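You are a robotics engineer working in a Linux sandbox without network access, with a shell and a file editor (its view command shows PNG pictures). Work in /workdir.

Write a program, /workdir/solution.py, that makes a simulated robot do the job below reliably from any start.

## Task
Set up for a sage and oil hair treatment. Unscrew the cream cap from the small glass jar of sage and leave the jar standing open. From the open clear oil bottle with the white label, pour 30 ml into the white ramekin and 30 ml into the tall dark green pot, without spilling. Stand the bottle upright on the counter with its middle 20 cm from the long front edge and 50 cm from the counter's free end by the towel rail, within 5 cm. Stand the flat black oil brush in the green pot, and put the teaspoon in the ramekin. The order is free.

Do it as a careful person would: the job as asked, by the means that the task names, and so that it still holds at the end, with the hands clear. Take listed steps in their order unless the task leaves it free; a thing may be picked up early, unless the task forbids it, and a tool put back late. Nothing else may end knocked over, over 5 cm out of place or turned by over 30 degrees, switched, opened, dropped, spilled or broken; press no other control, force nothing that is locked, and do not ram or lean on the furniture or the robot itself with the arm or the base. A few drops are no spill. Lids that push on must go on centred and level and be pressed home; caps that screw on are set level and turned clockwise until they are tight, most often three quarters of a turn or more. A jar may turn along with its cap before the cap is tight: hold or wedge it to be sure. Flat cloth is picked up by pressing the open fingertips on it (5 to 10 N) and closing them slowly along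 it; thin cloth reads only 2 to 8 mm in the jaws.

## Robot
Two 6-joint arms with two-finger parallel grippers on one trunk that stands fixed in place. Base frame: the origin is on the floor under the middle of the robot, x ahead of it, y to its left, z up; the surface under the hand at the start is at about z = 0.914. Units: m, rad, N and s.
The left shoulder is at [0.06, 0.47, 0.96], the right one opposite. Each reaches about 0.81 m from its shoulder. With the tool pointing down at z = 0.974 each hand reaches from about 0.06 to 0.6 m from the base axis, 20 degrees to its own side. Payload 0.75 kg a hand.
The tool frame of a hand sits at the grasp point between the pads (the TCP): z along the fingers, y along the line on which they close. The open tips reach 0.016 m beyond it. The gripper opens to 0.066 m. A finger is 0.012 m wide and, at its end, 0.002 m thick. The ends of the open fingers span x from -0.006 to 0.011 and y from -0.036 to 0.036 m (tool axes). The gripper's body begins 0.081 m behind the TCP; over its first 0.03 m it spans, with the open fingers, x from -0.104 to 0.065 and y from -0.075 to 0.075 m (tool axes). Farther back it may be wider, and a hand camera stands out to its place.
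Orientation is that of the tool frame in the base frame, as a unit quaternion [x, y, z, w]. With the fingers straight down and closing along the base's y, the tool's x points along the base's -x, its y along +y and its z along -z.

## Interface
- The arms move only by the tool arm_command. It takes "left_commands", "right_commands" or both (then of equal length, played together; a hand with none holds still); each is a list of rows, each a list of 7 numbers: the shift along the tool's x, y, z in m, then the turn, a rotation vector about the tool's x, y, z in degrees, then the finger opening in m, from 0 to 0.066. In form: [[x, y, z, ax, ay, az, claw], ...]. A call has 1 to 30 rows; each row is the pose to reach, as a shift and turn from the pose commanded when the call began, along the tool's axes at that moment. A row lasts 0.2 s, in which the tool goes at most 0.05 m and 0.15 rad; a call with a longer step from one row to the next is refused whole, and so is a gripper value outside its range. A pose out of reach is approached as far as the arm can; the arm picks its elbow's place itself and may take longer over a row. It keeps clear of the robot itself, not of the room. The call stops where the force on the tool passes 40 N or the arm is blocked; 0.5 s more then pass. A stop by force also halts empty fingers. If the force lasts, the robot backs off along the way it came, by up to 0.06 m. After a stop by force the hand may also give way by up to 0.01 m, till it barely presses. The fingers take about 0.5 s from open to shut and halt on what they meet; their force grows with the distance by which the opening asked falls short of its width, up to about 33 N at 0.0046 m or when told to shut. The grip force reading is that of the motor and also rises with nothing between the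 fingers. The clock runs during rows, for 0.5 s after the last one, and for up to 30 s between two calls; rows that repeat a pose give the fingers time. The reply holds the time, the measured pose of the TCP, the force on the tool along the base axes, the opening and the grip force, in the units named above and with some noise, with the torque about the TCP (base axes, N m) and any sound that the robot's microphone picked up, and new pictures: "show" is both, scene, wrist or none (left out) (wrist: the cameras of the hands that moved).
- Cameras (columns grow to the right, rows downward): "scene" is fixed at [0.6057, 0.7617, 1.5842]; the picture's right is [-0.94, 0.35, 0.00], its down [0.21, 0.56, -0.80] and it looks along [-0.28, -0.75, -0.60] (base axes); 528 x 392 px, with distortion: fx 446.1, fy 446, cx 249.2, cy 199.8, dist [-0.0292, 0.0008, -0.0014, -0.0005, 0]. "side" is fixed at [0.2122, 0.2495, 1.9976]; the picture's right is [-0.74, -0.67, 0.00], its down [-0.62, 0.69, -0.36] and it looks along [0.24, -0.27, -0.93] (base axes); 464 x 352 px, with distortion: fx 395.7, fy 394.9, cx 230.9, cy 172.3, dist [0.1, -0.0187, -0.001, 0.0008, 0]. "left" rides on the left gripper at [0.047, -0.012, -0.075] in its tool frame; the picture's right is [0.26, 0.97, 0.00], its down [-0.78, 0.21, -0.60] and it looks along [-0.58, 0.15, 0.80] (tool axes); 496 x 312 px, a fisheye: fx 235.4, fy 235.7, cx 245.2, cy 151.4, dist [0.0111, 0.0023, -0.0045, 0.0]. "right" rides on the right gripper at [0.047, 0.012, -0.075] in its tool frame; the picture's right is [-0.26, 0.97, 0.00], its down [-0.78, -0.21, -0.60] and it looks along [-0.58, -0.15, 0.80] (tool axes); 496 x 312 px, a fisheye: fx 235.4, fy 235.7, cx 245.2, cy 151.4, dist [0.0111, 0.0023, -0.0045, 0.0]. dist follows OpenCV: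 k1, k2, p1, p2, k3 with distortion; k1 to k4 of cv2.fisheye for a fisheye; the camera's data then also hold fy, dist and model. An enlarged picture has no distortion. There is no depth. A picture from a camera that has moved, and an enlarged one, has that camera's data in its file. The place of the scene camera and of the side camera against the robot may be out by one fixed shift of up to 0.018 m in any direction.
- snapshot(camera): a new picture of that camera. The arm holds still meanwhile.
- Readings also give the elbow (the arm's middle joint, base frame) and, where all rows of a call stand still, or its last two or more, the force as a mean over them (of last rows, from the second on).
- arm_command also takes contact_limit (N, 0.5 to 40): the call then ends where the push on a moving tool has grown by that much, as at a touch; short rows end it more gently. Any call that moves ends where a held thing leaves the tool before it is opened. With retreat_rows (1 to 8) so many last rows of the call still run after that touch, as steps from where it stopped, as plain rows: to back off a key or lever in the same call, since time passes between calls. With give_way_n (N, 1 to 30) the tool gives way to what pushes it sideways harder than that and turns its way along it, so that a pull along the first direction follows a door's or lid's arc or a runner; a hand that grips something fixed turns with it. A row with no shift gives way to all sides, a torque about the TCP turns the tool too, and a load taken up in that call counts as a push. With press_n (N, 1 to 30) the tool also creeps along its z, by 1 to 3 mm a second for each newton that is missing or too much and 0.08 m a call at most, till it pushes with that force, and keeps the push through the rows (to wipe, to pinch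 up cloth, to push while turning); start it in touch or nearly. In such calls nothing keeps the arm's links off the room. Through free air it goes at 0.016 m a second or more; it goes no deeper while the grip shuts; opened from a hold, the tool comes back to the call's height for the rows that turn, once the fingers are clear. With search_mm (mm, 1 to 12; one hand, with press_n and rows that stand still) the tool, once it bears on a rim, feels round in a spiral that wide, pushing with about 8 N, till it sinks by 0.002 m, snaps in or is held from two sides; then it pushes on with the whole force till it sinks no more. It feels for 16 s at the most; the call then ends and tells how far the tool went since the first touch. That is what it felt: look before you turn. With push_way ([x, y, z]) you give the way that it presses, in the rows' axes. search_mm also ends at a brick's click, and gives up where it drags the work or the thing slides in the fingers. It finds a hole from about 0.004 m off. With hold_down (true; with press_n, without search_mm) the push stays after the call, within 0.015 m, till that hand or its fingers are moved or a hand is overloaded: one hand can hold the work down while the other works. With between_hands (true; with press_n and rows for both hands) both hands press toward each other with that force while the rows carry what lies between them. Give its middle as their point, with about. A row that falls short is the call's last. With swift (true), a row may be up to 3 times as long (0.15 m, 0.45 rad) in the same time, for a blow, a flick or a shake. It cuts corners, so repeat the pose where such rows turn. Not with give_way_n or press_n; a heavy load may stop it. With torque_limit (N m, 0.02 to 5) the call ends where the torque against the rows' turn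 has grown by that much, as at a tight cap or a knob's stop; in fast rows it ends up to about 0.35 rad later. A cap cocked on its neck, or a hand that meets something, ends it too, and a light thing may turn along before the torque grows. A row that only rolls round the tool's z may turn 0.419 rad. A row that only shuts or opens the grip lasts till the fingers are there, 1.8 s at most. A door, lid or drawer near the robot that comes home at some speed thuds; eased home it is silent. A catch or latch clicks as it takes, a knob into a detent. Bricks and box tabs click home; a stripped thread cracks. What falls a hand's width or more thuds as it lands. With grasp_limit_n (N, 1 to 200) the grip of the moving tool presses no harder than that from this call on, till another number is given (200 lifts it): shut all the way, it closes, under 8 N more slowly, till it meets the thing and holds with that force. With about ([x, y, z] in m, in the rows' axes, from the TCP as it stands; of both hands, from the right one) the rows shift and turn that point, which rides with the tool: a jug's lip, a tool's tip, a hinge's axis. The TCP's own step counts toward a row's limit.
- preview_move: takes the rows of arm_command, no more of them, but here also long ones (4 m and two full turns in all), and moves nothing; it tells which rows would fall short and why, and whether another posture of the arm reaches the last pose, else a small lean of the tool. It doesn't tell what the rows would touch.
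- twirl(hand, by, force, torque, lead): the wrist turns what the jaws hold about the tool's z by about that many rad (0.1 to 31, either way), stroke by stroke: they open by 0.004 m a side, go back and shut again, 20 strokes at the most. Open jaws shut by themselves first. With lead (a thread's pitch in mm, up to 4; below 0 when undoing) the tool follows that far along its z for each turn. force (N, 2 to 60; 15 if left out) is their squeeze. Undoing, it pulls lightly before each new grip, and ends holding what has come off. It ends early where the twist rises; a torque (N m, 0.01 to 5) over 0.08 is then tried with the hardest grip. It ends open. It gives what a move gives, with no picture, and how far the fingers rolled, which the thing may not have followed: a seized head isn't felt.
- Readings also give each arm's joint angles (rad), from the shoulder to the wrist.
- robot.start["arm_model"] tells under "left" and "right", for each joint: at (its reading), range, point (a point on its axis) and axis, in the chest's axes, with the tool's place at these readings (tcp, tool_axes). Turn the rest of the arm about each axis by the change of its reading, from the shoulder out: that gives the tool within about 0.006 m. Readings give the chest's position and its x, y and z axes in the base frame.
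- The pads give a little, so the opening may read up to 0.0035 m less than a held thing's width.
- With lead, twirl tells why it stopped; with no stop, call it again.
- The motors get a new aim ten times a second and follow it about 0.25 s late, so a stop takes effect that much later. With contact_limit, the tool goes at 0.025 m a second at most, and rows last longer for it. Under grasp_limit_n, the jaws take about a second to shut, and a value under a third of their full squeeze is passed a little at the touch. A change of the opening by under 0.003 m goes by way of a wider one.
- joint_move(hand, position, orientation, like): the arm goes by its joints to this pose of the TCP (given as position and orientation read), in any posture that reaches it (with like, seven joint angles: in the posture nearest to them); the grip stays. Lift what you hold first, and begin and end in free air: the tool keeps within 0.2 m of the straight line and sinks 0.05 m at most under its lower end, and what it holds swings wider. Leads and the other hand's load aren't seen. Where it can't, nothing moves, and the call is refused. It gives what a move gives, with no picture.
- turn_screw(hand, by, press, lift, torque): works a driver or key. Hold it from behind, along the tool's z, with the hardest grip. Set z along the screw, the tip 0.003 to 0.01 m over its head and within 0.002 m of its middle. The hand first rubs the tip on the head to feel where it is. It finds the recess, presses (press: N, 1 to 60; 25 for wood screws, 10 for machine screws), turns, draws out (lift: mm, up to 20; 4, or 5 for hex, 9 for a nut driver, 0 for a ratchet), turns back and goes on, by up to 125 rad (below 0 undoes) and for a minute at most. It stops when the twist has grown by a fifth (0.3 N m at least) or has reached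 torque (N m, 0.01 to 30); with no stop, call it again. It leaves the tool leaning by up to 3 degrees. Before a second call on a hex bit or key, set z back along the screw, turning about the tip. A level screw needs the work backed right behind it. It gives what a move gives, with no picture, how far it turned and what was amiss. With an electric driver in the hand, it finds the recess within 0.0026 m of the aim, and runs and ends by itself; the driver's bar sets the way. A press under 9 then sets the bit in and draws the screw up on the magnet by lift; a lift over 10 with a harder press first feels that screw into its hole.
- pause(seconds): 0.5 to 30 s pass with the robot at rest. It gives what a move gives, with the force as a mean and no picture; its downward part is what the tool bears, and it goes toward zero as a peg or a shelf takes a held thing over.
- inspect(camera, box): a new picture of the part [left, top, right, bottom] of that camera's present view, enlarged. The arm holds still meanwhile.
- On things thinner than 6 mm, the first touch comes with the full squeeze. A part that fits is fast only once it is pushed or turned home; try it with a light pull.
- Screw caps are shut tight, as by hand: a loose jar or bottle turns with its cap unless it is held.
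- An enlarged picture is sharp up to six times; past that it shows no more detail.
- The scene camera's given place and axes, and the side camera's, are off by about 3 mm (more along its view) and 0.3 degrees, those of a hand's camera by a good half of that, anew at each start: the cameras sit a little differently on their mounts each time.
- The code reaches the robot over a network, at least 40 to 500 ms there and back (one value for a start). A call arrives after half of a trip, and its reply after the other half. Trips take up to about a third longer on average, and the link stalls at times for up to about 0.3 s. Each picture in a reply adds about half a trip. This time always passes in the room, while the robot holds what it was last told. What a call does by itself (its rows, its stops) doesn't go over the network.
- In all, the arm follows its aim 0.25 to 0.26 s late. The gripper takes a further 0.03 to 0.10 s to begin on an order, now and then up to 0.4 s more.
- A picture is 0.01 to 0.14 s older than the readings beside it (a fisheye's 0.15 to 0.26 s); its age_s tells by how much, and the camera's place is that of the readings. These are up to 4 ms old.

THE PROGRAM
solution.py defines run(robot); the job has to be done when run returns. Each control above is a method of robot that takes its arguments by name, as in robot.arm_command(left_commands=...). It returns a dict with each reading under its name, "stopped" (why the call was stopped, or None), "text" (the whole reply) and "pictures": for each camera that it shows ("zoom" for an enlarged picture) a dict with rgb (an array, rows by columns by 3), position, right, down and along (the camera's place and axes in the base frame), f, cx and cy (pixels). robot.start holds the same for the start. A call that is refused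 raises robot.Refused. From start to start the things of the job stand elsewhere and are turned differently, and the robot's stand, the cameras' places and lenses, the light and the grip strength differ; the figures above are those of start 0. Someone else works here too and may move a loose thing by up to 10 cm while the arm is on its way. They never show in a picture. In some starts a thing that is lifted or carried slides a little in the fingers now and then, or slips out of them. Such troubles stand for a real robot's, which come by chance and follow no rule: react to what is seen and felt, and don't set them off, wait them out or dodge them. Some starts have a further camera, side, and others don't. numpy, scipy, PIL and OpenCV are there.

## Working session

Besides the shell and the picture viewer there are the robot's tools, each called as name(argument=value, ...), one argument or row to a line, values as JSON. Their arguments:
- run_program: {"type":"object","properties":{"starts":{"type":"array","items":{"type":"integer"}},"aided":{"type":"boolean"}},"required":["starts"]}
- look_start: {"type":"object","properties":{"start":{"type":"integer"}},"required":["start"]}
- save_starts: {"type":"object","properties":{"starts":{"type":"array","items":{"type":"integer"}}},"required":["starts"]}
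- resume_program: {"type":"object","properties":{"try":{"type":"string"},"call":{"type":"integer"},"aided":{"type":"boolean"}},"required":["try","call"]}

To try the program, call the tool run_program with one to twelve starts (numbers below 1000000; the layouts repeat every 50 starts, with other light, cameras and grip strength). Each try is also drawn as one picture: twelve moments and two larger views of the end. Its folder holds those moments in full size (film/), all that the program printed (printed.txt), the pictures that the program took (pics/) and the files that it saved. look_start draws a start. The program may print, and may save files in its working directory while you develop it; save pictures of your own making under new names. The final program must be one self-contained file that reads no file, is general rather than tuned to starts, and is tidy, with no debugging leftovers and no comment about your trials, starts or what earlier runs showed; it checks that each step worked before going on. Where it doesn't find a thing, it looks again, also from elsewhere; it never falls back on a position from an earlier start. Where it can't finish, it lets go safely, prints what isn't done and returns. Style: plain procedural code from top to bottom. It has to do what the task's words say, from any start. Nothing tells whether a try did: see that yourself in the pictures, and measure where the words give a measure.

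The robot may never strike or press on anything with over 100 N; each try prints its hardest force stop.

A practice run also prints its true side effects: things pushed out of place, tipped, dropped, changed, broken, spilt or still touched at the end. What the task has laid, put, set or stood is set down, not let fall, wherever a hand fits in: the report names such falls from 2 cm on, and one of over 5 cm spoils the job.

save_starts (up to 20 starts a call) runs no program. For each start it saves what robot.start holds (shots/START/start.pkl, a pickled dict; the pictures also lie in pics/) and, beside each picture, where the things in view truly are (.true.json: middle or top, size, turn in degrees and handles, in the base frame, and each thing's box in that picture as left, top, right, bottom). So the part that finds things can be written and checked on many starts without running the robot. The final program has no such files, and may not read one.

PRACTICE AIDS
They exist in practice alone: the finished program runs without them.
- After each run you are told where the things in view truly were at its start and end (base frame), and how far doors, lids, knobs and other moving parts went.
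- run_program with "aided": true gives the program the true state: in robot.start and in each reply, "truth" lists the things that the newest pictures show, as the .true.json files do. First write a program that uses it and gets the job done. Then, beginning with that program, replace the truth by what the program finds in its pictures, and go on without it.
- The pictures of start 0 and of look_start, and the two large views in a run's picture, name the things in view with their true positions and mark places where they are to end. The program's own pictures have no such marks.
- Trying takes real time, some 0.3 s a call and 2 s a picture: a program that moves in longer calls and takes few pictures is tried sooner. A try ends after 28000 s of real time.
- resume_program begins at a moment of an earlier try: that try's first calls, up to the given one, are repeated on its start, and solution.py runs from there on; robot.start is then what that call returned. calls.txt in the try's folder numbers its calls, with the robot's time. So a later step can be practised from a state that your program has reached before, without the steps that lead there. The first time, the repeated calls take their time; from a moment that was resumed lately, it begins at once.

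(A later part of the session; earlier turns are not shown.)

```bash
cd /workdir && cat src/d_find.py src/e_oil.py
```

```text
# ---------------------------------------------------------------- the things and how they look

PALE, GREEN, DARK, SOLID = range(4)
LABEL_FOOT, BAND_FOOT, LABEL_TOP, BOTTLE_TOP = 0.019, 0.0798, 0.0847, 0.14
JAR_TOP, CAP_HEIGHT = 0.099, 0.016

# Round things, as cylinders: radius, foot, top, colour of the foot, of the wall and of the top (None: no clear edge).
ROUND = {
    "ramekin": [(0.045, 0.038, 0.046, None, PALE, PALE), (0.0425, 0.002, 0.036, SOLID, SOLID, None)],
    "pot": [(0.033, 0.0, 0.1, DARK, DARK, GREEN)],
    "jar": [(0.023, JAR_TOP - CAP_HEIGHT, JAR_TOP, None, SOLID, PALE), (0.0187, 0.004, 0.07, None, SOLID, None)],
    "open jar": [(0.0187, 0.004, 0.071, None, SOLID, SOLID)],
    "cap": [(0.023, 0.0, CAP_HEIGHT, None, SOLID, PALE)],
    "bottle": [(0.0235, LABEL_FOOT, 0.082, None, SOLID, SOLID)],
}
HEIGHT = {"ramekin": 0.046, "pot": 0.1, "jar": JAR_TOP, "open jar": 0.094, "cap": CAP_HEIGHT, "bottle": BOTTLE_TOP}

CLEAR = {"ramekin": 0.55, "pot": 0.4, "jar": 0.5, "open jar": 0.5, "cap": 0.5, "bottle": 0.5, "brush": 0.5, "spoon": 0.45}
WIDTH = {"bottle": 0.046, "jar": 0.044, "open jar": 0.038, "cap": 0.044, "brush": 0.009, "spoon": 0.005}

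# Flat things, as stations along their length: x, half width, height, colour up to the next station.
FLAT = {
    "brush": np.array([(-0.1, 0, 0.005, DARK), (-0.1, 0.0055, 0.005, DARK), (0.045, 0.0055, 0.005, DARK),
                       (0.045, 0.0178, 0.005, DARK), (0.075, 0.0178, 0.005, SOLID), (0.1, 0.0175, 0.005, SOLID),
                       (0.1, 0, 0.005, SOLID)]),
    "spoon": np.array([(x, width, z, SOLID) for x, width, z in (
        (-0.07, 0, 0.002), (-0.066, 0.0047, 0.002), (-0.045, 0.0043, 0.005), (0.015, 0.002, 0.013),
        (0.023, 0.004, 0.011), (0.031, 0.0115, 0.01), (0.044, 0.0145, 0.009), (0.057, 0.012, 0.009),
        (0.066, 0.007, 0.009), (0.07, 0, 0.009))]),
}


def body_balls(name):
    """Balls (x, y, z, radius in the thing's frame) that cover it."""
    if name in FLAT:
        x, width, z, _ = FLAT[name].T
        along = np.linspace(x[0] + 0.008, x[-1] - 0.008, 12)
        return np.c_[along, 0 * along, np.interp(along, x, z), np.interp(along, x, width) + 0.003]
    radius, height = ROUND[name][0][0], HEIGHT[name]
    ball = min(radius, 0.7 * height)
    balls = [(0, 0, z, ball) for z in np.linspace(0.6 * ball, height - 0.6 * ball, int(1.5 * height / ball))]
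    if name == "bottle":
        return np.array(balls[:-2] + [(0, 0, 0.1, radius), (0, 0, height - 0.008, 0.013)])
    rim = [(*spin(2, a)[:2, 0] * (radius - 0.008), z, 0.01) for a in np.arange(12) * np.pi / 6 for z in (0.008, height - 0.008)]
    return np.array(balls + rim * (ball < radius))


def placed_balls(name, pose):
    balls = body_balls(name)
    return np.c_[apply(pose, balls[:, :3]), balls[:, 3]]


def posts(name):
    """Upright cylinders (x, y, radius, height over the counter) that cover the thing where it is."""
    pose = S.place[name]
    if name in ROUND:
        return [(*pose[:2, 3], ROUND[name][0][0], HEIGHT[name])]
    return [(x, y, radius, z - COUNTER + min(radius, 0.006)) for x, y, z, radius in placed_balls(name, pose)]


def outline(name, eye):
    """Points on the thing's outline as seen from the eye, their outward normals and the colour inside them."""
    lines = []
    if name in FLAT:
        for side in (1, -1):
            corners = FLAT[name][:, :3] * [1, side, 1]
            for a, b, colour in zip(corners, corners[1:], FLAT[name][:, 3]):
                lines.append((np.linspace(a, b, int(norm(b - a) / 0.005) + 2), np.cross(UP * side, b - a), colour))
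    for radius, foot, top, foot_colour, wall_colour, top_colour in ROUND.get(name, ()):
        facing = np.arctan2(eye[1], eye[0])
        half = np.arccos(min(radius / (norm(eye[:2]) + 1e-9), 1))
        for z, colour, way in ((foot, foot_colour, -1), (top, top_colour, 1)):
            first, last = (half, 2 * np.pi - half) if way * (eye[2] - z) > 0 else (-half, half)
            if colour is not None and last > first:
                radial = spin(2, facing + np.linspace(first, last, int((last - first) * radius / 0.004) + 2))[:, :3, 0]
                lines.append((radius * radial + z * UP, radial[1:] + way * UP, colour))
        slant = norm(eye[:2]) / norm(eye - top * UP)
        for radial in spin(2, facing + np.array([-half, half]))[:, :3, 0] if half else ():
            heights = np.linspace(foot, top, int((top - foot) * slant / 0.004) + 2)
            lines.append((radius * radial + np.outer(heights, UP), radial, wall_colour))
    return edge_points(lines, eye)


def edge_points(lines, eye):
    points, normals, colours = [], [], []
    for line, outward, colour in lines:
        points.append((line[1:] + line[:-1]) / 2)
        normal = np.cross(np.diff(line, axis=0), points[-1] - eye)
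        normals.append(normal * np.sign((normal * outward).sum(1))[:, None] / norm(normal, axis=1)[:, None])
        colours += [int(colour)] * len(normal)
    return np.vstack(points), np.vstack(normals), np.array(colours)


def ramp(values, low, high):
    return np.clip((values - low) / (high - low), 0, 1)


def colour_layers(picture):
    """How pale, green, dark and unlike wood each pixel is, and its colour with the wood's grain and glare taken out."""
    rgb = blur(picture["rgb"].astype(np.float32), 0.6) + 1
    red, green, blue = np.moveaxis(rgb, -1, 0)
    sure = (red > 90) & (blue < 0.3 * red) & (green < 0.8 * red)
    picture["even"] = rgb = rgb / (np.median(red[sure]) if sure.mean() > 0.03 else 180)
    red, green, blue = np.moveaxis(rgb, -1, 0)
    span = int(min(0.055 * picture["f"] / max(picture["pose"][2, 3] - COUNTER, 0.1), 150))
    glare = cv2.morphologyEx(blur(blue, span / 12), cv2.MORPH_OPEN, np.ones((span, span)))
    glare = np.clip(1.2 * glare - 0.12, 0, 0.45) * ramp(red, 0.85, 1.0)
    wood = ramp((blue - glare) / red, 0.27, 0.13) * ramp(green / red, 0.92, 0.82)
    solid, bright = 1 - wood * ramp(red, 0.15, 0.3), np.maximum(red, green)
    plain = solid[..., None] * rgb + (1 - solid[..., None]) * np.float32([0.9, 0.5, 0.0])
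    return np.dstack([solid * ramp(bright, 0.55, 0.8) * ramp(green / red, 0.78, 0.88), ramp(red / green, 0.95, 0.75),
                      solid * ramp(bright - glare, 0.9, 0.7), solid]), plain


def paint_balls(mask, picture, balls):
    ray = balls[:, :3] - picture["pose"][:3, 3]
    depth = norm(ray, axis=1) if picture.get("model") == "fisheye" else ray @ picture["pose"][:3, 2]
    ahead = (ray @ picture["pose"][:3, 2] > 0.2 * norm(ray, axis=1)) & (depth > balls[:, 3])
    for pixel, size in zip(project(picture, balls[ahead, :3]), (balls[:, 3] / depth)[ahead]):
        cv2.circle(mask, tuple(int(v) for v in pixel), int(picture["f"] * np.tan(np.arcsin(size))) + 1, 0, -1)


def prepare(picture):
    """Adds the picture's colour layers, and a mask of what the robot and its load do not hide."""
    picture["colours"], picture["plain"] = colour_layers(picture)
    mask = np.ones(picture["rgb"].shape[:2], np.float32)
    for hand in HANDS:
        gap, tool = S.reply[hand + "_finger_gap"], tool_pose(hand)
        if picture["camera"] != hand:
            centres, radii = arm_balls(hand, joints(hand), gap)
            upper = np.linspace(SHOULDER[hand], true_links(hand, joints(hand))[0][:3, 3], 8)
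            paint_balls(mask, picture, np.r_[np.c_[centres, radii + 0.004], np.c_[upper, np.full(8, 0.05)]])
            continue
        for side in (-1, 1):
            corners = [(x, side * (gap / 2 + y), z) for xs, ys, z in FINGER for x in xs for y in ys]
            pixels = project(dict(picture, pose=picture["mount"]), np.linspace(corners, corners[::-1], 5).reshape(-1, 3))
            cv2.fillConvexPoly(mask, cv2.convexHull(pixels.astype(np.int32)), 0)
        mask[shrink(picture["rgb"].max(-1) < 8, 3)] = 0
    picture["free"] = mask
    picture["held"] = {name: tool_pose(hand) @ pose for hand, (name, pose) in S.held.items()}
    return picture


FINGER = [((-0.008, 0.008), (-0.001, 0.004), 0.018), ((-0.033, 0.02), (-0.001, 0.03), -0.045),
          ((-0.04, 0.0), (0.0, 0.045), -0.05)]


def open_view(picture, name, where=None):
    """The mask of what neither the robot nor the other things hide; those behind `where` do not count."""
    mask, eye = picture["free"].copy(), picture["pose"][:3, 3]
    for other, pose in {**S.place, **picture["held"]}.items():
        if other != name:
            balls = placed_balls(other, pose)
            if where is not None:
                balls = balls[norm(balls[:, :3] - eye, axis=1) < norm(where - eye)]
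            paint_balls(mask, picture, balls)
    return mask


def candidates(name, pictures, near=None):
    """The likeliest poses of the thing on the counter, by its colours and its shape."""
    cell = 3 * MAP_STEP
    grid = map_grid(3)
    masks = [open_view(picture, name) for picture in pictures]

    def layer(colour, height):
        total, weight = 0, 1e-3
        for picture, mask in zip(pictures, masks):
            points = grid + height * UP
            size = pixel_size(picture, points)
            smooth = blur(picture["colours"][..., colour], max(0.3, 0.3 * cell / np.percentile(size, 10)))
            image, seen = sample(picture, np.dstack([smooth, mask]), points)
            trust = seen * image[..., 1] / (1 + (size / 0.004) ** 2)
            total, weight = total + trust * image[..., 0], weight + trust
        return (total / weight).astype(np.float32)

    def contrast(image, inside, around):
        return cv2.filter2D(image, -1, (inside / inside.sum() - around / around.sum()).astype(np.float32))

    x, y = np.meshgrid(*[np.arange(-38, 39) * cell] * 2, indexing="ij")
    scores, yaws = [], [0.0]
    if name in FLAT:
        yaws = np.arange(72) * np.pi / 36
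        image, stations = layer(SOLID, 0.006), FLAT[name]
        for yaw in yaws:
            along, across = x * np.cos(yaw) + y * np.sin(yaw), np.abs(y * np.cos(yaw) - x * np.sin(yaw))
            beyond = np.maximum(across - np.interp(along, *stations[1:-1, :2].T), np.abs(along) - stations[-1, 0])
            scores.append(contrast(image, ramp(beyond, cell / 2, -cell / 2), (beyond > cell) & (beyond < 0.012)))
    else:
        radius, foot, top, _, wall_colour, top_colour = ROUND[name][0]
        beyond = np.hypot(x, y) - radius
        inside, around = (beyond < 0) & (beyond > -0.022), (beyond > cell) & (beyond < 0.014)
        scores.append(0.7 * contrast(layer(top_colour, top), inside, around)
                      + 0.3 * contrast(layer(SOLID, HEIGHT[name] / 3), inside, around))
    scores = np.array(scores)
    allowed = ((grid[..., 0] > S.edge) & (grid[..., 0] < S.edge + (0.29 if near is None else 0.36)) & (grid[..., 1] < S.end)
               & (grid[..., 1] > S.end - 1.0))
    if near is not None:
        allowed &= norm(grid[..., :2] - near[:2, 3], axis=-1) < 0.14
    best, found = np.where(allowed, scores.max(0), -1), []
    while len(found) < 3 and best.max() > 0.15:
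        i, j = np.unravel_index(best.argmax(), best.shape)
        found.append((shift(grid[i, j]) @ spin(2, yaws[scores[:, i, j].argmax()]), best[i, j]))
        best[(norm(grid - grid[i, j], axis=-1) < 0.025) | (best < 0.6 * found[0][1])] = -1
    return found


def fit(name, views, spread, frame=np.eye(4), edges=outline, stay=0.0):
    """Shifts and turns the thing, by about `spread` along the frame's axes, until its outline lies on edges.

    Each view is a picture and the thing's expected pose in it. Gives the change of the pose in the thing's own
    frame, the share of the outline that shows as an edge and the share of it that is in view. The pose only
    changes if that puts a share of more than `stay` on edges.
    """
    prepared = []
    for picture, pose in views:
        eye = apply(inv(pose), [picture["pose"][:3, 3]])[0]
        points, normals, colours = edges(name, eye)
        mask = open_view(picture, name, pose[:3, 3])
        pixel = norm(points - eye, axis=1) / picture["f"]
        local = dict(picture, pose=inv(pose) @ picture["pose"])
        free, seen = sample(local, mask, points[None])
        keep = (seen & (free > 0.9))[0]
        if keep.sum() > 5:
            prepared.append((local, points[keep], normals[keep], colours[keep], pixel[keep], keep.mean()))
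    if not prepared:
        return np.eye(4), 0.0, 0.0
    weights = np.array([share / (np.median(pixel) + 0.0007) for *_, pixel, share in prepared])

    def support(changes, reach):
        shares = []
        for local, points, normals, colours, pixel, _ in prepared:
            step = normals * np.maximum(1.3 * pixel, reach)[:, None]
            inner, outer = [project(local, apply(changes, points + way * step)).astype(np.float32) for way in (-1, 1)]
            jump = cv2.remap(local["plain"], inner, None, 1) - cv2.remap(local["plain"], outer, None, 1)
            right = np.take_along_axis(cv2.remap(local["colours"], inner, None, 1), colours[None, :, None], -1)[..., 0]
            shares.append((np.tanh(norm(jump, axis=-1) / 0.3) * (0.2 + 0.8 * right)).mean(1))
        return weights @ shares / weights.sum()

    random = np.random.default_rng(0)
    mean, scatter = np.zeros(6), np.eye(6)
    for count, reach in ((1500, 0.003), (500, 0.002), (300, 0.0014), (300, 0.001), (300, 0.0007), (300, 0.0005), (300, 0.0004)):
        trials = random.multivariate_normal(mean, scatter, count)
        x = trials * spread
        changes = frame @ shift(x[:, :3]) @ spin(2, x[:, 5]) @ spin(1, x[:, 4]) @ spin(0, x[:, 3]) @ inv(frame)
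        scores = support(changes, reach)
        best = np.argsort(0.004 * (trials ** 2 * (spread > 0)).sum(1) - scores)[:20]
        mean, scatter = trials[best].mean(0), 1.5 * np.cov(trials[best].T) + 0.05 * scatter
    unchanged, in_view = support(np.eye(4)[None], reach)[0], max(share for *_, share in prepared)
    if unchanged + stay > scores[best[0]]:
        return np.eye(4), unchanged, in_view
    return changes[best[0]], scores[best[0]], in_view


def refit(name, pictures, pose):
    """The pose of a thing on the counter that is close to this one, how well it fits and how much of it shows."""
    spread = np.array([0.004, 0.004, 0, 0, 0, rad(3) * (name in FLAT)])
    change, quality, share = fit(name, [(picture, pose) for picture in pictures], spread)
    return pose @ change, quality, share


def find(name, pictures, near=None, least=0.0):
    """The thing's pose on the counter, or None if the pictures do not show it clearly and better than `least`."""
    best, found = 0, None
    for pose, score in candidates(name, pictures, near):
        pose, quality, share = refit(name, pictures, pose)
        if quality > max(CLEAR[name], least) and share > 0.3 and quality + score / 2 > best:
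            best, found = quality + score / 2, pose
    return found


def find_counter(pictures):
    """Where the wood ends toward the robot and toward the left."""
    grid = map_grid(2)
    wood = np.full(grid.shape[:2], np.nan)
    for picture in pictures:
        image, seen = sample(picture, np.dstack([picture["colours"][..., SOLID], picture["free"]]), grid)
        seen &= (image[..., 1] > 0.9) & (pixel_size(picture, grid) < 0.008)
        wood = np.fmin(wood, np.where(seen, 1 - 2 * image[..., 0], np.nan))
    wood = np.where(wood > 0, wood, np.nan_to_num(wood) / 3) * (grid[..., 1] > -0.4)
    counter = np.cumsum(np.cumsum(wood[::-1], 0)[::-1], 1)
    i, j = np.unravel_index(counter.argmax(), counter.shape)
    S.edge, S.end = grid[i, j, :2]


def sharpen_counter(pictures):
    """Sets the counter's front edge and free end to the sharpest step from the floor's colour to the wood's."""
    inward, along = np.meshgrid(np.arange(-30, 31) * 0.001, np.arange(0.02, 0.7, 0.004))
    moves = []
    for x, y in ((inward, along), (0.4 * along, inward)):
        points = np.stack([S.edge + x, S.end - y, np.full(x.shape, COUNTER)], -1)
        blueness = np.zeros(x.shape[1])
        for picture in pictures:
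            image, seen = sample(picture, np.dstack([picture["even"], picture["free"]]), points)
            rows = image[(seen & (image[..., 3] > 0.9) & (pixel_size(picture, points) < 0.004)).all(1)]
            blueness += np.minimum(rows[..., 2] / rows[..., 0], 0.8).sum(0)
        step = blueness[:-4] - blueness[4:]
        moves.append(inward[0, 2 + step.argmax()] * (step.max() > 2))
    S.edge, S.end = S.edge + moves[0], S.end - moves[1]


# ---------------------------------------------------------------- the bottle seen from close by

WINDOW_MIDDLE, WINDOW_HALF = rad(90), rad(65)
BOTTLE_RADIUS, OIL_RADIUS = 0.0242, 0.0228
BOTTLE_FLOOR, LIP_RADIUS = 0.005, 0.009
BOTTLE_INSIDE = np.array([(0.098, OIL_RADIUS), (0.106, 0.0213), (0.114, 0.0173), (0.122, 0.0093), (BOTTLE_TOP, LIP_RADIUS)])
ML_PER_METRE = 1e6 * np.pi * OIL_RADIUS ** 2


def on_wall(angles, heights, radius=BOTTLE_RADIUS):
    return np.stack(np.broadcast_arrays(radius * np.cos(angles), radius * np.sin(angles), heights), -1)


def label_edges(name, eye):
    """The edges of the label and its brown band (SOLID) and the bottle's less distinct sides (PALE), from the eye."""
    def covered(angle):
        return abs(wrap(angle - WINDOW_MIDDLE)) > WINDOW_HALF + 0.05

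    facing, half = np.arctan2(eye[1], eye[0]), np.arccos(BOTTLE_RADIUS / norm(eye[:2]))
    heights = np.linspace(LABEL_FOOT, LABEL_TOP, 31)
    lines = [(on_wall(angle, heights), spin(2, angle)[:3, 1], SOLID)
             for angle in WINDOW_MIDDLE + np.array([-1, 1]) * WINDOW_HALF if abs(wrap(angle - facing)) < half - 0.1]
    for angle in (facing - half, facing + half):
        lines += [(on_wall(angle, part), spin(2, angle)[:3, 0], SOLID if clear and covered(angle) else PALE)
                  for part, clear in ((heights[:5], True), (heights[4:-7], False), (heights[-8:], True))]
    for angle in facing + np.arange(0.1 - half, half - 0.15, 0.05):
        if covered(angle + 0.025):
            lines += [(on_wall(angle + np.array([0, 0.05]), z), UP, SOLID) for z in (LABEL_FOOT, BAND_FOOT, LABEL_TOP)]
    return edge_points(lines, eye)


def toward_camera(picture, pose):
    """The eye in the bottle's frame, and a frame in the bottle's middle whose x points to it."""
    eye = apply(inv(pose), [picture["pose"][:3, 3]])[0]
    return eye, shift(0, 0, 0.05) @ spin(2, np.arctan2(eye[1], eye[0]))


def fit_bottle(picture, pose, spread):
    """The bottle's pose in a picture from its side, and how well its edges fit.

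    The spread is for shifts toward the camera, across and up, then for turns about these three ways.
    """
    bare = dict(picture, plain=2 * picture["even"], colours=np.ones_like(picture["colours"]),
                free=np.ones_like(picture["free"]))
    for scale in (1, 0.4):
        frame = toward_camera(picture, pose)[1]
        change, quality, _ = fit("bottle", [(bare, pose)], scale * np.array(spread), frame, label_edges)
        pose = pose @ change
    return pose, quality


def fit_label(picture, pose, expected):
    """Sets the label's edges exactly on the picture's. Gives the pose, the share that fits and how far they were off."""
    spread = np.array([0.003, 0.001, 0.006, rad(0.3), rad(1.5), rad(4)])
    frame, image, first_miss = toward_camera(picture, pose)[1], np.log(picture["even"] + 0.05), None
    for reach in (0.002, 0.0014, 0.001, 0.0008, 0.0008):
        points, normals, kinds = label_edges("bottle", toward_camera(picture, pose)[0])
        points, normals = points[kinds == SOLID], normals[kinds == SOLID]
        offsets = np.linspace(-1, 1, 33) * (reach + 0.0003)
        across, seen = sample(picture, image, apply(pose, points[:, None] + offsets[:, None] * normals[:, None]))
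        slope = norm(np.gradient(across, offsets, axis=1), axis=-1) * np.exp(-(offsets / reach) ** 2) + 1e-3
        found, trust = slope ** 4 @ offsets / (slope ** 4).sum(1), np.tanh(slope.max(1) / 200) * seen.all(1)
        normals = normals @ frame[:3, :3]
        jacobian = np.c_[normals, np.cross(apply(inv(frame), points), normals)]
        drift, step = untwist(inv(expected @ frame) @ pose @ frame), np.zeros(6)
        for _ in range(4):
            weighted = jacobian.T * trust / (1 + (5 * (found - jacobian @ step) / reach) ** 2) / 0.0005 ** 2
            step = np.linalg.solve(weighted @ jacobian + np.diag(spread ** -2), weighted @ found - drift / spread ** 2)
        pose = pose @ frame @ twist(step) @ inv(frame)
        first_miss = first_miss or np.percentile(np.abs(jacobian @ step), 80)
    return pose, (trust * (np.abs(found - jacobian @ step) < 0.0003)).mean(), first_miss


def turn_to_label(picture, pose):
    """The bottle's pose, turned about its axis so that the label's brown band lies where the picture shows it."""
    eye = toward_camera(picture, pose)[0]
    angles = np.arctan2(eye[1], eye[0]) + rad(np.arange(-66, 67, 2.0))
    heights = (BAND_FOOT + LABEL_TOP) / 2 + np.arange(-9, 10)[:, None] * 0.001
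    green = np.log(sample(picture, picture["even"][..., 1] + 0.03, apply(pose, on_wall(angles, heights)))[0])
    band = ramp(np.minimum(green[:-12], green[12:]) - green[6:-6], 0.1, 0.6) - 0.5
    turns = rad(np.arange(0, 360, 2.0))
    covered = np.abs(wrap(angles - turns[:, None] - WINDOW_MIDDLE)) > WINDOW_HALF
    score = (band @ covered.T).max(0)
    best = np.exp(1j * turns[score > score.max() - 0.3]).mean()
    return pose @ spin(2, np.angle(best))


def window_angle(grip):
    """How far the gap in the label is from facing the hand's camera, for poses of the bottle in the tool frame."""
    return np.abs(wrap(np.arctan2(-grip[..., 2, 1], -grip[..., 2, 0]) - WINDOW_MIDDLE))


def oil_level(picture, pose, low, high):
    """How high, from low to high, the oil stands in the nearly upright bottle. None if it does not show."""
    eye = toward_camera(picture, pose)[0]
    angles = np.arctan2(eye[1], eye[0]) + rad(np.arange(-55, 56, 1.0))
    angles = angles[np.abs(wrap(angles - WINDOW_MIDDLE)) < WINDOW_HALF - rad(5)]
    if len(angles) < 8:
        return None
    levels = np.arange(low - 0.002, high + 0.002, 0.0002)
    points = apply(pose, on_wall(angles, 0.0, OIL_RADIUS))
    rise = (pose[2, 3] + levels[:, None] * pose[2, 2] - points[:, 2]) / pose[2, 2]
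    wall = sample(picture, np.log(picture["even"] + 0.05), points + rise[..., None] * pose[:3, 2])[0]
    amber = cv2.blur(wall[..., 0] - wall[..., 1], (3, 7))
    step = np.median(amber[:-10] - amber[10:], axis=1)
    return levels[5 + step.argmax()] if step.max() > 0.03 else None


def tilt_that_keeps(volume):
    """The tilt at which this many millilitres stay in the bottle, standing a little over its lip."""
    tilts = rad(np.arange(110, 50, -0.5))[:, None]
    z = np.arange(BOTTLE_FLOOR, BOTTLE_TOP, 0.0005)
    radius = np.interp(z, *BOTTLE_INSIDE.T)
    fill = np.clip((((BOTTLE_TOP - z) * np.cos(tilts) + 0.003) / np.sin(tilts) - LIP_RADIUS) / radius, -1, 1)
    kept = 1e6 * 0.0005 * (radius ** 2 * (np.arcsin(fill) + fill * np.sqrt(1 - fill ** 2) + np.pi / 2)).sum(1)
    return np.interp(volume, kept, tilts[:, 0])
```

```bash
cd /workdir && cat src/f_look.py; cat dev/flow.py dev/exp_pour.py
```

```text
# ---------------------------------------------------------------- keeping track of the things

THINGS = ("pot", "ramekin", "jar", "bottle", "brush", "spoon")
OUTWARD = {"left": 1, "right": -1}

# Where a hand's camera overlooks the counter: x, y (outward), z, heading from straight out of the shoulder, pitch, roll.
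LOOKOUTS = ((0.33, 0.22, 1.12, 0, 90, 0), (0.43, 0.22, 1.12, 0, 78, 90), (0.42, 0.12, 1.12, 0, 65, 0),
            (0.48, 0.08, 1.16, -30, 30, -90), (0.45, 0.16, 1.16, 30, 30, 90), (0.4, 0.16, 1.16, 0, 45, 150))


def heading(hand, point):
    return np.arctan2(point[..., 1] - SHOULDER[hand][1], point[..., 0] - SHOULDER[hand][0])


def overlook(hand, lookouts):
    """Pictures of the counter from the hand's camera."""
    pictures, side = [], OUTWARD[hand]
    for x, y, z, yaw, pitch, roll in lookouts:
        point = np.array([x, side * y, z])
        options = postures(hand, shift(point) @ aim(heading(hand, point) + side * rad(yaw), rad(pitch), -side * rad(roll)))
        if np.isfinite(strain(options).min()):
            travel(hand, options[strain(options).argmin()], tolerance=0.05)
            pictures.append(hand_picture(hand))
    park(hand)
    return pictures


def park(hand):
    if np.abs(joints(hand) - READY).max() > rad(8):
        travel(hand, READY, OPEN, tolerance=0.05)


def survey():
    """Maps the counter, calibrates both arms on the map and finds the things."""
    S.fixed = {camera: prepare(dict(picture, camera=camera, pose=camera_pose(picture)))
               for camera, picture in S.robot.start["pictures"].items() if camera not in HANDS}
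    main = "side" if "side" in S.fixed else "scene"
    find_counter(list(S.fixed.values()))
    tiles = [fixed_picture(main, [(x + dx, y + dy, COUNTER) for dx in (-0.13, 0.13) for dy in (-0.17, 0.17)])
             for x in (0.37, 0.62) for y in (-0.42, -0.1, 0.22)]
    tiles = [tile for tile in tiles if tile] + [S.fixed[main]]
    build_map(tiles)
    for camera, picture in S.fixed.items():
        pose = picture["pose"]
        if camera != main and register(picture)[0] < 0.6:
            picture["pose"] = pose
    views = [picture for hand in HANDS for picture in overlook(hand, LOOKOUTS)]
    if min(len(S.sightings[hand]) for hand in HANDS) < 3:
        raise GiveUp("the hand cameras cannot find their place on the counter")
    place_map(tiles[:-1] + list(S.fixed.values()) + views)
    find_counter(list(S.fixed.values()) + views)
    sharpen_counter(views)
    pictures = [fixed_picture(camera) for camera in S.fixed] + [view for view in views if view["pose"][2, 2] < -0.6]
    for name in THINGS:
        pose = find(name, pictures)
        if pose is not None:
            S.place[name] = pose
    build_map(tiles)


def track(name, pictures):
    """Finds the thing at or near its last place. Tells whether it is found or merely hidden."""
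    known = S.place[name]
    pose, quality, share = refit(name, pictures, known)
    hidden = share < 0.15
    if hidden or quality < CLEAR[name] + 0.15:
        elsewhere = find(name, pictures, known, 0.1 + (CLEAR[name] if hidden else quality))
        if elsewhere is None and (hidden or quality < CLEAR[name]):
            return hidden or quality > CLEAR[name] - 0.1
        pose = pose if elsewhere is None else elsewhere
    if name in ROUND:
        pose[:3, :3] = known[:3, :3]
    S.label_known &= name != "bottle" or norm(pose[:3, 3] - known[:3, 3]) < 0.015
    S.place[name] = pose
    return True


def check_place(name, pictures=()):
    """Measures the thing's place anew, in close-ups and in these pictures."""
    if not track(name, close_ups(name) + list(pictures)):
        S.lost[name] = S.place.pop(name)
        raise GiveUp(f"the {name} is no longer where it was")


def look_over():
    """Checks with the fixed cameras that the things which they can see have not been moved."""
    pictures = [fixed_picture(camera) for camera in S.fixed]
    for name in sorted(set(S.place) - S.stowed):
        known = S.place[name]
        pose, quality, share = refit(name, pictures, known)
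        if share > 0.5 and (quality < CLEAR[name] + 0.1 or norm(pose[:3, 3] - known[:3, 3]) > 0.01):
            track(name, close_ups(name))
            if norm(S.place[name][:3, 3] - known[:3, 3]) < 0.012:
                S.place[name] = known


def close_ups(name):
    corners = apply(shift(S.place[name][:3, 3]), np.array(combos([-0.12, 0.12], [-0.12, 0.12], [0, 0.1])).T)
    return [picture for picture in (fixed_picture(camera, corners) for camera in S.fixed) if picture]


def search(name):
    """Looks for a thing whose place is not known, from the fixed cameras and then from both hands."""
    near = S.lost.get(name)
    pictures = [fixed_picture(camera) for camera in S.fixed]
    for hand in [hand for hand in HANDS if hand not in S.held] + [None]:
        pose = find(name, pictures, near)
        if pose is None and hand is None:
            pose = find(name, pictures)
        if pose is not None:
            S.place[name] = pose
            S.label_known &= name != "bottle"
            return
        if hand:
            pictures += overlook(hand, LOOKOUTS[:3])
    raise GiveUp(f"the {name} cannot be found")


def look_at(name, hand):
    """Measures the place of the thing in front of the hand anew."""
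    picture = hand_picture(hand)
    if name == "bottle":
        if not see_bottle(picture):
            check_place(name)
            see_bottle(picture)
        return
    pose, quality, share = refit(name, [picture], S.place[name])
    if quality > CLEAR[name] + 0.15 and share > 0.3:
        S.place[name] = pose
    else:
        check_place(name, [picture])


def see_bottle(picture):
    """Measures the standing bottle and its label in a picture from its side. Tells whether it is there."""
    pose = S.place["bottle"] if S.label_known else turn_to_label(picture, S.place["bottle"])
    pose, quality = fit_bottle(picture, pose, [0.003, 0.005, 0.002, 0, 0, rad(8)])
    if quality > 0.7:
        pose[2, 3] = COUNTER
        S.place["bottle"], S.label_known = pose, True
    return quality > 0.7


def look_in_hand(hand):
    """Measures how the held thing sits in the fingers."""
    check_grip(hand)
    picture = hand_picture(hand)
    name, grip = S.held[hand]
    tool = tool_pose(hand)
    expected = tool @ grip
    if name == "bottle":
        pose, quality, miss = fit_label(picture, expected, expected)
        if quality > 0.8 and miss < 0.0003:
            return picture
        rough = fit_bottle(picture, expected, [0.003, 0.001, 0.007, rad(0.3), rad(2.5), rad(4)])[0]
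        pose, quality = max((pose, quality + 0.02), fit_label(picture, rough, expected)[:2], key=lambda pair: pair[1])
    else:
        spread = np.array([0.004, 0.0015, 0.001, 0, rad(4), rad(0.7)] if name in FLAT else [0.002, 0.001, 0.003, 0, 0, 0])
        change, quality, _ = fit(name, [(picture, expected)], spread, inv(grip) @ shift(0, 0, 0.012), stay=0.1)
        pose = expected @ change
    if quality > 0.65:
        S.held[hand] = (name, inv(tool) @ pose)
    return picture
exec(open('/workdir/dev/lib.py').read())
# runs: initial level (mm), then (tilt, pause, level)
D={'1':(78.0,[(81.8,1,76.6),(81.73,3,75.2),(81.78,3,74.6),(81.55,1,74.4),(83.22,1,71.4),(85.61,1,64.2),(85.92,8,57.4),(85.6,8,57.2),(86.38,1,55.6),(86.68,1,55.2),(87,1,53.8),(87.16,1,52.8)]),
'4':(77.8,[(81.86,1,76.6),(82.16,3,75.2)]),
'0old':(78.0,[(84.06,6,66.0),(84.74,6,59.6),(89.26,6,45.4)]),
'3old':(78.2,[(84.24,6,64.6),(87.59,6,51.4),(88.36,6,48.0)])}
z=np.arange(BOTTLE_FLOOR,BOTTLE_TOP,.0005); R=np.interp(z,*BOTTLE_INSIDE.T); H=np.linspace(-.004,.02,49)
def head(tilt,V):
    fill=np.clip((((BOTTLE_TOP-z)*np.cos(tilt)+H[:,None])/np.sin(tilt)-LIP_RADIUS)/R,-1,1)
    return np.interp(V,500*(R**2*(np.arcsin(fill)+fill*np.sqrt(1-fill**2)+np.pi/2)).sum(1),H)
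def go(V,tilt,pause,k,n,h0):
    prof=np.r_[np.linspace(tilt-6,tilt,7),np.full(int(round((pause+1.1)*10)),tilt),tilt-2,tilt-4]
    for t in prof: V-=.1*k*(max(head(rad(t),V)-h0,0)/.003)**n
    return V
def res(x,show=False):
    out=[]
    for j,(key,(L,rows)) in enumerate(D.items()):
        V=(L-5)*ML_PER_METRE/1e3
        for t,p,l in rows:
            W=(l-5)*ML_PER_METRE/1e3; P=go(V,t+x[3+j],p,np.exp(x[0]),x[1],x[2]*1e-3); out.append((P-W)/(.5+.08*(V-W))*(.5 if 'old' in key else 1))
            if show: print(key,t,p,f'head {head(rad(t+x[3+j]),V)*1e3:.1f} got {V-W:.1f} model {V-P:.1f}')
            V=W
    return np.r_[out,x[3:]/1.0]
if __name__=='__main__':
  for n in (1.5,2,2.5):
    r=least_squares(lambda x: np.r_[res(x),(x[1]-n)*100],np.r_[1,n,0,np.zeros(len(D))]); print(n,r.cost,np.exp(r.x[0]),r.x[1:])
    if n==2: res(r.x,True)

def pour(name):
    if name!='ramekin': return
    need(name); hand=pouring_hand(name); fetch(hand,'bottle',window_cost)
    def look(): check_place(name,[look_in_hand(hand)])
    _,q=reach(hand,lambda: pour_options(hand,name,S.held[hand][1],rad(88)),look)
    glide(hand,tool_pose(hand,q[1]),tolerance=0.002)
    side=np.sign(q[-1,5]-q[1,5]); rng=np.random.default_rng(int(S.edge*1e5))
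    def level(): p=look_in_hand(hand); return oil_level(p,tool_pose(hand)@S.held[hand][1],.02,.09)
    level(); t=81.5
    for k in range(12):
        tip(hand,rad(t),side,float(rng.choice([1,1,3,3,8]))); l=level()
        t+=rng.choice([0,0,.7,.7,1.5,2.5])
        if t>91: break
```

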